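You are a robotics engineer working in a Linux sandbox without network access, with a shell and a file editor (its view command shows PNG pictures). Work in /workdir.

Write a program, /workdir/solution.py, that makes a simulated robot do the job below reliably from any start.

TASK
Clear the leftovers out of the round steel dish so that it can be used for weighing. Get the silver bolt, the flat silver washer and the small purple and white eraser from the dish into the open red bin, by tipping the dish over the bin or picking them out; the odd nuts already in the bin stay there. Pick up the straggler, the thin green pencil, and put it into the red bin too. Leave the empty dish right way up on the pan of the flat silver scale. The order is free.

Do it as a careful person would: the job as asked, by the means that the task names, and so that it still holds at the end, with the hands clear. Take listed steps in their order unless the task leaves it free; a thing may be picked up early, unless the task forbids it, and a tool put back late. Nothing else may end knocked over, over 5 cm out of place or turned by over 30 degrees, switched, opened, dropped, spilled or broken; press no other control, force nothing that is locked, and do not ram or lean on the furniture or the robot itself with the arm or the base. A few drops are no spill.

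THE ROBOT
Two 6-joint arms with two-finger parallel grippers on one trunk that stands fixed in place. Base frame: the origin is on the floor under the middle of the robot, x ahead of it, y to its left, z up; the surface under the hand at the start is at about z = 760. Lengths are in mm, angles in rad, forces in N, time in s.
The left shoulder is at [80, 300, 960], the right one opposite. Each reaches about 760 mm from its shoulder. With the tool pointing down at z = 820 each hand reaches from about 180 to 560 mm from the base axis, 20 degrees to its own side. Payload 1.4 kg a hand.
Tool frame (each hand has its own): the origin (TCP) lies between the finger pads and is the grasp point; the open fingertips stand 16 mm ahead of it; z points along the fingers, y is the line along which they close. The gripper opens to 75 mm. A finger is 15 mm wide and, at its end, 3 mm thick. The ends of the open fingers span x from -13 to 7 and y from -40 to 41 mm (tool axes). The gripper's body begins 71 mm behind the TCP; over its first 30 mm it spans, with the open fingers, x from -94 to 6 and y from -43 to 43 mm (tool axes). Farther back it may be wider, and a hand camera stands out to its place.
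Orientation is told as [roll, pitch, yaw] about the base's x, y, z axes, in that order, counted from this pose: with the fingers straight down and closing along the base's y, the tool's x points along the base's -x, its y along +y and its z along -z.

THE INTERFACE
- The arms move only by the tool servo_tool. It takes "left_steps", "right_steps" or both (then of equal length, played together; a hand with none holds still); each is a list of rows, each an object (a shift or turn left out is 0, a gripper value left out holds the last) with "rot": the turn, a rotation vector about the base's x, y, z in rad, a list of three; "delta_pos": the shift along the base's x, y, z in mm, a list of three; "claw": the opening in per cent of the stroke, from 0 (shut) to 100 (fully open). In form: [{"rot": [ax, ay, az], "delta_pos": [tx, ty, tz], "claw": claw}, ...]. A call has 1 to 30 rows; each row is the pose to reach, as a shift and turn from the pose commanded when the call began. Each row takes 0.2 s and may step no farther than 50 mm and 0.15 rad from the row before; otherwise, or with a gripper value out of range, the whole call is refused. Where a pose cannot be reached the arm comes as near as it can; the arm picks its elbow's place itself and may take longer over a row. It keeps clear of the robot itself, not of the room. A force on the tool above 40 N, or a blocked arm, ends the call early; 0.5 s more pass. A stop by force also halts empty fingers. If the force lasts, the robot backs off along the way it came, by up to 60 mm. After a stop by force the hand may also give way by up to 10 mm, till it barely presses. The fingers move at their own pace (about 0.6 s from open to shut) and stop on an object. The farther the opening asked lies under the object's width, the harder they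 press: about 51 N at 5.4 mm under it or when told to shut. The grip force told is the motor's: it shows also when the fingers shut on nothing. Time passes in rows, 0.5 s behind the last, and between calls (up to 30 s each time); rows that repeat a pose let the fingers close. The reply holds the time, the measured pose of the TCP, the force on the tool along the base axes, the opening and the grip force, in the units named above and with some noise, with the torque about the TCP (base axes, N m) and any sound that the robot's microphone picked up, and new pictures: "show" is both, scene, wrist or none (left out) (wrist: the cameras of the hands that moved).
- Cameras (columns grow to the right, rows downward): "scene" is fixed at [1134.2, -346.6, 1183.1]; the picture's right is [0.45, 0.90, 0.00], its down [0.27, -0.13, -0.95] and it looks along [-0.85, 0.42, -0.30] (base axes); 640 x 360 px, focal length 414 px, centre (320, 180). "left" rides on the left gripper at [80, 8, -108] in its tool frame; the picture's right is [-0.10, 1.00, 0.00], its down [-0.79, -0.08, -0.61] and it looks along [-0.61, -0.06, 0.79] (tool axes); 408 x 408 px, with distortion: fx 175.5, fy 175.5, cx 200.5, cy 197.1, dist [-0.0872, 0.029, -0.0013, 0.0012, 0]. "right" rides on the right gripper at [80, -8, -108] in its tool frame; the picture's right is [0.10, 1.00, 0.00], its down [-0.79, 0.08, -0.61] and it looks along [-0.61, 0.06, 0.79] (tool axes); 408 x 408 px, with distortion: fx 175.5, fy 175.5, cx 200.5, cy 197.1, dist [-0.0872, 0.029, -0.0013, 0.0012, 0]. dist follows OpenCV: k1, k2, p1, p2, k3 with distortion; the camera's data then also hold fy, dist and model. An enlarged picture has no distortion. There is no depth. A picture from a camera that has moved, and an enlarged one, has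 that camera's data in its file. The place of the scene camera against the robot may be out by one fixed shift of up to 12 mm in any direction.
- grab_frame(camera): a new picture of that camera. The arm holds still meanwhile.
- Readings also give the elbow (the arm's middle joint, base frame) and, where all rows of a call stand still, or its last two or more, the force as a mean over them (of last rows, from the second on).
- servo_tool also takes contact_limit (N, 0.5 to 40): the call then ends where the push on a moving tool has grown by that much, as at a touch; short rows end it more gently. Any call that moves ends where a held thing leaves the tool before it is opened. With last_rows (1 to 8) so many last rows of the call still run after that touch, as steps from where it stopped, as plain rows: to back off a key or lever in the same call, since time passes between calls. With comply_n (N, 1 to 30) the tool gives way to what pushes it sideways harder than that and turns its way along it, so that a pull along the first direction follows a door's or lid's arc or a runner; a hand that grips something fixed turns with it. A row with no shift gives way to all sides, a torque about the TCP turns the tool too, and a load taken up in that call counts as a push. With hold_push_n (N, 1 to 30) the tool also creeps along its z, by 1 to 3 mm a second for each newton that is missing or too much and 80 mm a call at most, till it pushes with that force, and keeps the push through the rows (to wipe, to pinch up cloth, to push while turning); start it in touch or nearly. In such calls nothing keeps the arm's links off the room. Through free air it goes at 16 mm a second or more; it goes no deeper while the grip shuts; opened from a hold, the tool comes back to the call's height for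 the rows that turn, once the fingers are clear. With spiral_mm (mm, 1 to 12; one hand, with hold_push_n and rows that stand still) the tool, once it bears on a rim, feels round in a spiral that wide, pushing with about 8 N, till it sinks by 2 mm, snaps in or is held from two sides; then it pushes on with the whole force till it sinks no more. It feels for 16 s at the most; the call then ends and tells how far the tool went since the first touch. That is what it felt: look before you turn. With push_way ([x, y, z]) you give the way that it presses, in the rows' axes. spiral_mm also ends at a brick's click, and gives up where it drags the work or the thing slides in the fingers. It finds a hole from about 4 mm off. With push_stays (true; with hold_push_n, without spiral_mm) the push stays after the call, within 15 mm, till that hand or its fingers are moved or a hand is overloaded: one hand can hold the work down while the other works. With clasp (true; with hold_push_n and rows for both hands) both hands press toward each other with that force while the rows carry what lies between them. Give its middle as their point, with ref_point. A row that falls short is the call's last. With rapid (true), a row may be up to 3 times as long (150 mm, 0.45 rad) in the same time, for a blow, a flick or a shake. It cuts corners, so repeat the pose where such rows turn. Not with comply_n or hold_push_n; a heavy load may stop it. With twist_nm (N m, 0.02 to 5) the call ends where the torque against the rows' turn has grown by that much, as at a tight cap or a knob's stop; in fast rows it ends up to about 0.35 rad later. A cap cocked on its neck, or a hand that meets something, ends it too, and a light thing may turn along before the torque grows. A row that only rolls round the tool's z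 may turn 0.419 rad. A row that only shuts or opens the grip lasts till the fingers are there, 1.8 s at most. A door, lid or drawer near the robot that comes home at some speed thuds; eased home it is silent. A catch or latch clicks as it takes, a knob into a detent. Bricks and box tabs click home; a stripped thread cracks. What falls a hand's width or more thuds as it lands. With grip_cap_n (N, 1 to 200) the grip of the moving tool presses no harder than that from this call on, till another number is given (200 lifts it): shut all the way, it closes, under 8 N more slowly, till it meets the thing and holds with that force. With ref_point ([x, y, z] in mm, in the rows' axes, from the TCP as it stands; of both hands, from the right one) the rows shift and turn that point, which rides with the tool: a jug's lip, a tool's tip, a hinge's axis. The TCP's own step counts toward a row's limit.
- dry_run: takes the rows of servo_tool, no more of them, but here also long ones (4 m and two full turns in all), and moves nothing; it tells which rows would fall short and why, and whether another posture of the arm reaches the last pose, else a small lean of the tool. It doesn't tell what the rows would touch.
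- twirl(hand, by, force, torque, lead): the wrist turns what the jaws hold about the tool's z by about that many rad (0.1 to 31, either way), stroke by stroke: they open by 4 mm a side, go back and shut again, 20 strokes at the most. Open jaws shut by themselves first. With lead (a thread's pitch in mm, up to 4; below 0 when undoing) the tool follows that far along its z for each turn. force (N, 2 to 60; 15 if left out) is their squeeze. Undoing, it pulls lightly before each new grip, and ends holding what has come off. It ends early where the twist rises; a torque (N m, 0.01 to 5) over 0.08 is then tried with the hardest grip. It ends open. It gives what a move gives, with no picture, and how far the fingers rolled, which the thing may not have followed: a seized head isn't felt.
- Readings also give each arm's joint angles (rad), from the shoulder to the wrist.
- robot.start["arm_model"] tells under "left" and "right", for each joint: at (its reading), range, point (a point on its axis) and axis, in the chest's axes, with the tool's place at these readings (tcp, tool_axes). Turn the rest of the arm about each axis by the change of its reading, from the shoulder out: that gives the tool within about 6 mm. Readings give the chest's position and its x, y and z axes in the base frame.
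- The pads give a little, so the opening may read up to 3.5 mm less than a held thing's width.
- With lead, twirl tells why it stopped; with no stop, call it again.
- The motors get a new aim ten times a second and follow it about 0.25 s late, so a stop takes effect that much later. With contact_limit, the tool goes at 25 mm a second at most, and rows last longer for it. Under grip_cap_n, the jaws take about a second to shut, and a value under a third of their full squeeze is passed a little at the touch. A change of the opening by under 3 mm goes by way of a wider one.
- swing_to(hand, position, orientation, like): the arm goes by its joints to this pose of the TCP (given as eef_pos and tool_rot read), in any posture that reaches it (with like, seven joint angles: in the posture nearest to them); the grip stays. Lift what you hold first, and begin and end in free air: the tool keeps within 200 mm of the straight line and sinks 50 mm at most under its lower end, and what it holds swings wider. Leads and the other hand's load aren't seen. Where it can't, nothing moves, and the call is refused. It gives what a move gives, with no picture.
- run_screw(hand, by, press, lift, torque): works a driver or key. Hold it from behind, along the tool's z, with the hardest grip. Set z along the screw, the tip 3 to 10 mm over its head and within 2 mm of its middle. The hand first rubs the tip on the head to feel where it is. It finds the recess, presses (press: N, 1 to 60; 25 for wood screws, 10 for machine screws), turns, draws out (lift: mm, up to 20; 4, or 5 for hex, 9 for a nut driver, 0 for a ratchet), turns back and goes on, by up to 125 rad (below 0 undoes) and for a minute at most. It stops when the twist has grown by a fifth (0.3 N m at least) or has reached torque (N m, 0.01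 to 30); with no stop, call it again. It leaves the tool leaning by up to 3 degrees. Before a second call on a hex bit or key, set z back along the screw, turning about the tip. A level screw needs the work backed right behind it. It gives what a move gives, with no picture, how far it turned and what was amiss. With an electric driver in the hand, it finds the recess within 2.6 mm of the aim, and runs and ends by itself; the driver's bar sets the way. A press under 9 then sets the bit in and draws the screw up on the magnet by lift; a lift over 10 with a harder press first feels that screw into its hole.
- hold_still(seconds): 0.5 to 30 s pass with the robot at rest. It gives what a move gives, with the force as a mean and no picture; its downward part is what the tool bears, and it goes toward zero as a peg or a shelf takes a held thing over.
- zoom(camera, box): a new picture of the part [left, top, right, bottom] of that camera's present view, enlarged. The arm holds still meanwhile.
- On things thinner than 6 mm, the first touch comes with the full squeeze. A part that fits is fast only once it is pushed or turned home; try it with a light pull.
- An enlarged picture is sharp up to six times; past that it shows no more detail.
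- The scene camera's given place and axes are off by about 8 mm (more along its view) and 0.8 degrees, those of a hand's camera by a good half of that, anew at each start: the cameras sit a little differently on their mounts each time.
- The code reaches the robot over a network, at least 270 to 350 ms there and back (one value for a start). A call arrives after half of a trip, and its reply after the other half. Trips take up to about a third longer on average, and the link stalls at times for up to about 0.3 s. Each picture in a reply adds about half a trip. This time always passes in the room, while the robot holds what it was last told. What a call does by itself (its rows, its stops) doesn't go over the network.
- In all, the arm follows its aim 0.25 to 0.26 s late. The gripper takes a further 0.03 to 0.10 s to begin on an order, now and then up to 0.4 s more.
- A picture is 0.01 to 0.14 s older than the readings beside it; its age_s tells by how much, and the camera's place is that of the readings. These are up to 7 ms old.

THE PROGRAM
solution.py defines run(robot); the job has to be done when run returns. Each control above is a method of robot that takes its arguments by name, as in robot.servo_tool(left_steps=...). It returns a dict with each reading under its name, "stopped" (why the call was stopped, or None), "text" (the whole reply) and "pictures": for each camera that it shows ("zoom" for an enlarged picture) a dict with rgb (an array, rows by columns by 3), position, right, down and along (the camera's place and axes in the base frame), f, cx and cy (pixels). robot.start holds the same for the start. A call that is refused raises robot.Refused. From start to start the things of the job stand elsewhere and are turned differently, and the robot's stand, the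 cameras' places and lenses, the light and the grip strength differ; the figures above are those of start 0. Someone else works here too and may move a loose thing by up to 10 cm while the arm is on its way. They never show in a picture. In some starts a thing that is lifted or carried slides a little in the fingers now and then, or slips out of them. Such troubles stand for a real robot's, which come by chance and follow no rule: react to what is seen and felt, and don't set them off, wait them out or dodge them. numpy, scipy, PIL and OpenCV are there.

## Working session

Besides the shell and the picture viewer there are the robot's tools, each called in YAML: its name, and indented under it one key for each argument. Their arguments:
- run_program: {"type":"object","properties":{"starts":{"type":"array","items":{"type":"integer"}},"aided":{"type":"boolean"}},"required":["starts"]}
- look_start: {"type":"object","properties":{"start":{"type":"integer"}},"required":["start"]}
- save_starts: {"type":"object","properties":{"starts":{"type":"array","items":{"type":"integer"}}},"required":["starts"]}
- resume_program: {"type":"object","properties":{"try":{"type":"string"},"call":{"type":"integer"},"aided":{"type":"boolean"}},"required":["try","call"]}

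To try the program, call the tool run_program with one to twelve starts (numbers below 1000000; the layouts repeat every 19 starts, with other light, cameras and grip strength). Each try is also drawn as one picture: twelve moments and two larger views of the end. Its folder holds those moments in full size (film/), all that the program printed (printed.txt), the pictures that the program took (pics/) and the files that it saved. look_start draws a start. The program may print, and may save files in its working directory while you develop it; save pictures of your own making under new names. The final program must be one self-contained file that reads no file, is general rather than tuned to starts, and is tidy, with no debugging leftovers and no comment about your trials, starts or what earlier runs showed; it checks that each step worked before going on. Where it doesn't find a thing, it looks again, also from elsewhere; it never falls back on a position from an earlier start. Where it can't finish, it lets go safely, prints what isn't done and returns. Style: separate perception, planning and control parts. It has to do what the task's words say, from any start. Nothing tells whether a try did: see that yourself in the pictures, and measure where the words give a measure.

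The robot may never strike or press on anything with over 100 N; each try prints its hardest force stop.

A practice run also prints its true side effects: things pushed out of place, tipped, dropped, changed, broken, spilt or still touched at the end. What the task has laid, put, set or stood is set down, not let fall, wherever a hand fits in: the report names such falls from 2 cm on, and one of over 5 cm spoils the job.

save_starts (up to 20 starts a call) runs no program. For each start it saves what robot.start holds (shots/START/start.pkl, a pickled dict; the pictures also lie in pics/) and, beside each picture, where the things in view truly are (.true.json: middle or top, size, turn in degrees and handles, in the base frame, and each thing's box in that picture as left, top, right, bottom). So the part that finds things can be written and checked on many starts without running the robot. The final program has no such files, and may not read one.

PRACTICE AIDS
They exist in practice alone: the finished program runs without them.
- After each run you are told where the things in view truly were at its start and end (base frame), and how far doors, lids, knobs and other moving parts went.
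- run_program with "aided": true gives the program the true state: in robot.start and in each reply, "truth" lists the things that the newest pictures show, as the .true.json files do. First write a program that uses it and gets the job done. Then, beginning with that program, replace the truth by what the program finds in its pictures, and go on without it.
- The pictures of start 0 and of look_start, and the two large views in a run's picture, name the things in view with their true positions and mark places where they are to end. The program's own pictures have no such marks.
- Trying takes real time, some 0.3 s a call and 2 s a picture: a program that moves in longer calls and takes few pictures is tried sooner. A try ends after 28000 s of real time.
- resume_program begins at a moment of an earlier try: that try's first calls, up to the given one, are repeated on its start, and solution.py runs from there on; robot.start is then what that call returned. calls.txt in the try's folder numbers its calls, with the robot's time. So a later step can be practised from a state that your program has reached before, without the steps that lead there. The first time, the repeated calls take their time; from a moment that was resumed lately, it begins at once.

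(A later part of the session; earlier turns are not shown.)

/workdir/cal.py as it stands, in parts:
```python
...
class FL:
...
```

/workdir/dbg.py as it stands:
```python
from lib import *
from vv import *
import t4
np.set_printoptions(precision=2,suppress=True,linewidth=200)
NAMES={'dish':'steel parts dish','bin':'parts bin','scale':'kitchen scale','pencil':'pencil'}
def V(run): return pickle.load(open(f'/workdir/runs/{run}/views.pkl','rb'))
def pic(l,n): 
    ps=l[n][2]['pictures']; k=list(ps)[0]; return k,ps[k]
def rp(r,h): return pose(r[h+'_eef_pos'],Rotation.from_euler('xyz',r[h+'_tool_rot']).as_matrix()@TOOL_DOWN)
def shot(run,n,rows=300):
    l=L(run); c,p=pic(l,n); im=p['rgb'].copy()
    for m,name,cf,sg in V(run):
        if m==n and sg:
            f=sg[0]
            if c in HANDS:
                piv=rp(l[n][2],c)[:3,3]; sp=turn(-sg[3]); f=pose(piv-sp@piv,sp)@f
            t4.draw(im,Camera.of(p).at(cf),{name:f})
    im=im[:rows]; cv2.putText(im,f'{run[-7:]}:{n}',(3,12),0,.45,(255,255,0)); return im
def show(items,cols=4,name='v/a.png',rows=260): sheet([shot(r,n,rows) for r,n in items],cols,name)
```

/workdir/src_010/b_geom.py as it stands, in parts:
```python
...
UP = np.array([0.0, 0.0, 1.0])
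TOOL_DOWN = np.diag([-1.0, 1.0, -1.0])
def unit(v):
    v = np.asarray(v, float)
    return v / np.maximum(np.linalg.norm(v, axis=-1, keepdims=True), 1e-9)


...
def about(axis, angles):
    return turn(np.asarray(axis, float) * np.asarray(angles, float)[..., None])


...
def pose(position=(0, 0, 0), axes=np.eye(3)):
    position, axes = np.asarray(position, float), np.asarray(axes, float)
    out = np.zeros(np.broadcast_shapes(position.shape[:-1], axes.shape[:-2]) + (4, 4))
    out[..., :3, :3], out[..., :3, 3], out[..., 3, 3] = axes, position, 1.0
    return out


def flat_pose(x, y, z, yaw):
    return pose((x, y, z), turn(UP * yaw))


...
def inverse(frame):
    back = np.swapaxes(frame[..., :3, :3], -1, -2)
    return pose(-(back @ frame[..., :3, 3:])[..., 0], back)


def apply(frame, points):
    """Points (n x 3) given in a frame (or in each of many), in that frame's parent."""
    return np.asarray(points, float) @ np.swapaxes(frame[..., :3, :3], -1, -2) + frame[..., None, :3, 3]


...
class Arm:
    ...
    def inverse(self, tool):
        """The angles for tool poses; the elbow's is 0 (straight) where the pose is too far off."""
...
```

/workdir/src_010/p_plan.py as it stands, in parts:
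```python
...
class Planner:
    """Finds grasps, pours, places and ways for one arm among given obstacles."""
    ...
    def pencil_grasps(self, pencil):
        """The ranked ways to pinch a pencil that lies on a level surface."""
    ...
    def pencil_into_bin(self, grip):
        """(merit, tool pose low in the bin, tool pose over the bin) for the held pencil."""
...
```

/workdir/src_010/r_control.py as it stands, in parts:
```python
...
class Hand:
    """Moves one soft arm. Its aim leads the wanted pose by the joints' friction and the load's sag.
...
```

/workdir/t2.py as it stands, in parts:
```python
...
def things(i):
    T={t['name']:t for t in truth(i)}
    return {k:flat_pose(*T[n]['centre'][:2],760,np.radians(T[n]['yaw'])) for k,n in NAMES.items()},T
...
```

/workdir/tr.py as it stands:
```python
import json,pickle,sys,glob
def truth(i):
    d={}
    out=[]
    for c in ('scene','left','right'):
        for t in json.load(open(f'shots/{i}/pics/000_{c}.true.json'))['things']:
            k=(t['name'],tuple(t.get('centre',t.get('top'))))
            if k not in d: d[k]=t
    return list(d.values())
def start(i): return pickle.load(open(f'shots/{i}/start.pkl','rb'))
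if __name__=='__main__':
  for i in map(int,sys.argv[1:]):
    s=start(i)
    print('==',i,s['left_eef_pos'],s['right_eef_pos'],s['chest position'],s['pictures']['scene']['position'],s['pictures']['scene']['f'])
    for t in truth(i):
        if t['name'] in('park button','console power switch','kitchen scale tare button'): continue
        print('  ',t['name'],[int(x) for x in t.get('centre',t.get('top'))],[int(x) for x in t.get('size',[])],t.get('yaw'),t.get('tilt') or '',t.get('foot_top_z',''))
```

View /workdir/v/a.png

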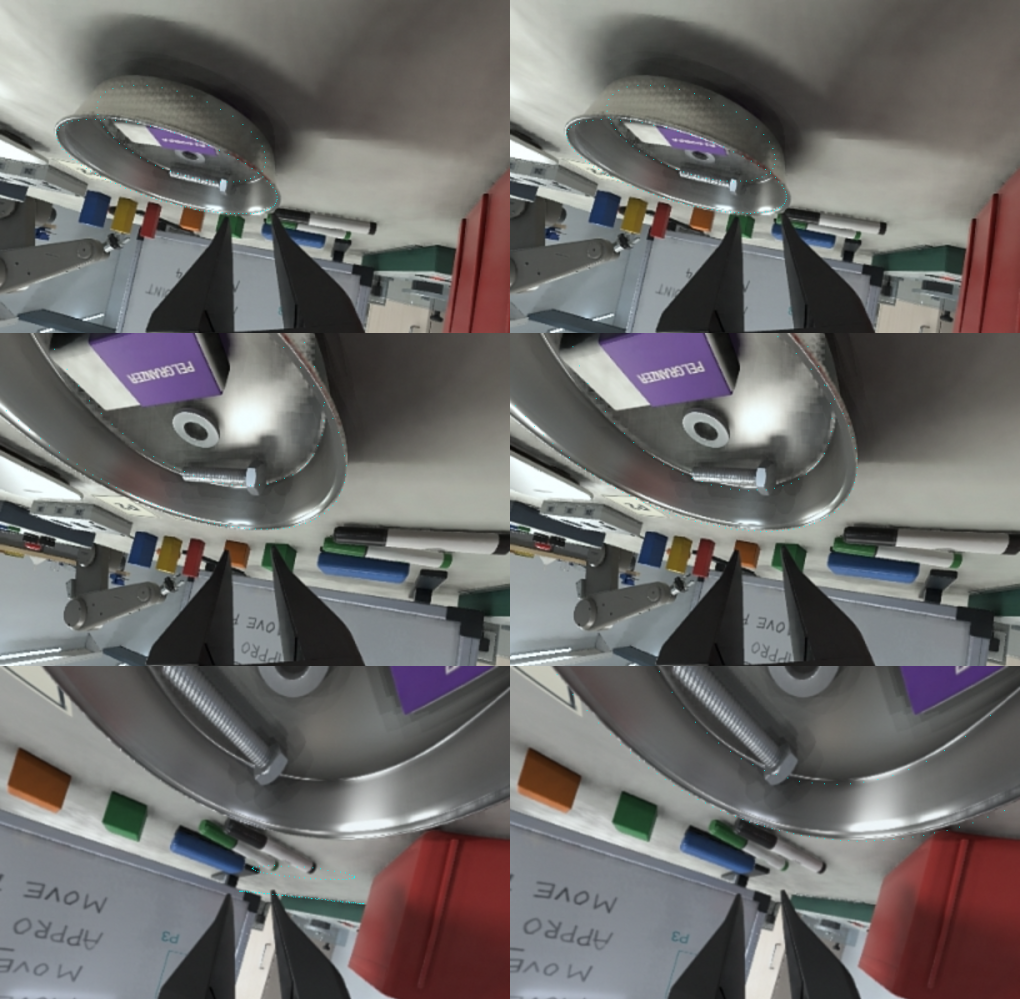

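```bash
cd /workdir && cat > t32.py <<'EOF'
from cal import *
l=L('010_start9'); link=FL(l[0][2]); h=Hand(link,'left'); link.reading=l[31][2]
vs=V('010_start9'); things={}
for n,name,cf,sg in vs:
    if sg and n<=25: things[name]=sg[0]
pen=things['pencil']; P=Planner(h.arm,things)
for merit,tool,grip in P.pencil_grasps(pen)[:40:3]:
    print('%.2f'%merit,grip[:3,3].round(0),'lean %.0f side %.0f flip %.0f'%(np.degrees(np.arcsin(grip[0,2])),np.degrees(np.arcsin(grip[1,2])),np.sign(grip[0,0])),'into %.2f'%P.pencil_into_bin(grip)[0])
tips=apply(h.tool,[(0,0,16)])[0]; s=[sg for n,name,cf,sg in vs if n==31][0][0]; along=unit(np.cross(h.tool[:3,1],UP))
grip=inverse(flat_pose(*(tips+along*((s[:3,3]-tips)@along)),np.arctan2(along[1],along[0])))@h.tool
print(grip[:3,3].round(0),'lean %.0f side %.0f flip %.0f'%(np.degrees(np.arcsin(grip[0,2])),np.degrees(np.arcsin(grip[1,2])),np.sign(grip[0,0])))
# into-bin merit against lean and along for all layouts
from tr import *
for i in range(19):
    T={t['name']:t for t in truth(i)}; th={n:flat_pose(*T[tn]['centre'][:2],762,np.radians(T[tn]['yaw'])) for n,tn in NAMES.items() if n in('bin','scale')}
    P=Planner(h.arm,th); o=''
    for lean in (-20,0,20,40):
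        for al in (-30,0,30):
            axes=about((0,1,0),-np.radians(lean))@TOOL_DOWN; g=pose(np.array([al,0,1.])-axes[:,2]*16,axes)
            o+='%5.1f'%P.pencil_into_bin(g)[0]
        o+=' |'
    print('%2d'%i,o,th['bin'][:2,3].round(0),T['parts bin']['yaw'])
EOF
python t32.py
```

```text
-0.13 [ 8. -0. 15.] lean -30 side 0 flip 1 into -inf
-0.24 [25. -0. 13.] lean -40 side 0 flip 1 into -inf
-0.54 [-7. -0. 15.] lean -30 side 0 flip 1 into -inf
-0.56 [-5. -0. 13.] lean -40 side 0 flip 1 into -inf
-0.61 [23.  3. 15.] lean -30 side -10 flip 1 into -inf
-0.66 [-5.  3. 13.] lean -40 side -9 flip 1 into -inf
-0.72 [40.  3. 13.] lean -40 side -9 flip 1 into -2.22
-1.02 [-7.  3. 15.] lean -30 side -10 flip 1 into -inf
-1.15 [35.  3. 16.] lean -20 side -11 flip 1 into -1.08
[-18.  -0.  15.] lean 21 side 0 flip -1
 0  -0.7 -1.3 -1.3 | -0.1 -0.5 -1.1 | -0.1 -0.1 -0.5 | -0.3 -0.7 -1.5 | [475. 352.] -147.0
 1  -0.5 -0.8 -1.2 | -0.1 -0.5 -0.6 | -0.1 -0.1 -0.5 | -0.4 -0.7 -1.5 | [483. 402.] 1.0
 2  -0.7 -1.4 -1.5 | -0.1 -0.5 -1.3 | -0.1 -0.1 -0.5 | -0.3 -0.7 -1.5 | [448. 322.] -25.0
 3  -0.7 -2.9 -2.4 | -0.1 -0.5 -1.9 | -0.1 -0.1 -0.5 | -0.3 -0.7 -1.5 | [492. 378.] -125.0
 4  -0.4 -0.8 -1.4 | -0.5 -0.8 -0.5 | -1.0 -inf -1.1 | -2.2 -inf -inf | [411. 496.] 122.0
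 5  -0.5 -0.8 -1.2 | -0.1 -0.5 -0.6 | -0.1 -0.1 -0.5 | -0.4 -0.7 -1.5 | [459. 374.] -153.0
 6  -0.7 -inf -inf | -0.1 -0.5 -1.9 | -0.1 -0.1 -0.5 | -0.3 -0.7 -1.5 | [493. 298.] -114.0
 7  -0.7 -1.6 -1.5 | -0.1 -0.5 -1.4 | -0.1 -0.1 -0.5 | -0.3 -0.7 -1.5 | [ 30. 577.] -49.0
 8  -0.8 -1.9 -1.5 | -0.1 -0.5 -1.7 | -0.1 -0.1 -0.5 | -0.3 -0.7 -1.5 | [501. 291.] -147.0
 9  -0.4 -0.8 -1.3 | -0.5 -0.8 -0.5 | -1.0 -inf -1.1 | -2.2 -inf -inf | [450. 391.] 89.0
10  -0.6 -1.4 -2.0 | -0.6 -0.9 -0.8 | -0.8 -0.7 -0.8 | -1.0 -1.1 -1.7 | [601. 406.] 2.0
11  -0.6 -0.8 -1.2 | -0.1 -0.5 -0.6 | -0.1 -0.1 -0.5 | -0.4 -0.7 -1.5 | [492. 376.] -158.0
12  -0.7 -0.8 -1.2 | -0.5 -0.7 -0.5 | -1.0 -0.8 -0.9 | -2.1 -1.8 -1.6 | [445. 364.] 30.0
13  -0.7 -0.8 -1.2 | -0.5 -0.7 -0.5 | -1.0 -0.8 -0.9 | -2.1 -1.7 -1.6 | [459. 378.] 171.0
14  -0.7 -0.8 -1.1 | -0.5 -0.8 -0.5 | -1.0 -1.7 -1.1 | -2.2 -inf -inf | [477. 434.] 166.0
15  -0.7 -0.8 -1.1 | -0.5 -0.7 -0.5 | -1.0 -1.8 -1.0 | -2.2 -inf -inf | [449. 403.] 163.0
16  -0.8 -1.1 -inf | -0.5 -0.9 -0.5 | -1.0 -inf -1.1 | -2.2 -inf -inf | [484. 479.] 147.0
17  -0.7 -0.8 -1.1 | -0.5 -0.7 -0.5 | -1.0 -inf -1.0 | -2.2 -inf -inf | [416. 260.] 34.0
18  -0.5 -0.8 -1.2 | -0.1 -0.5 -0.6 | -0.1 -0.1 -0.5 | -0.4 -0.7 -1.5 | [480. 447.] 4.0
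```

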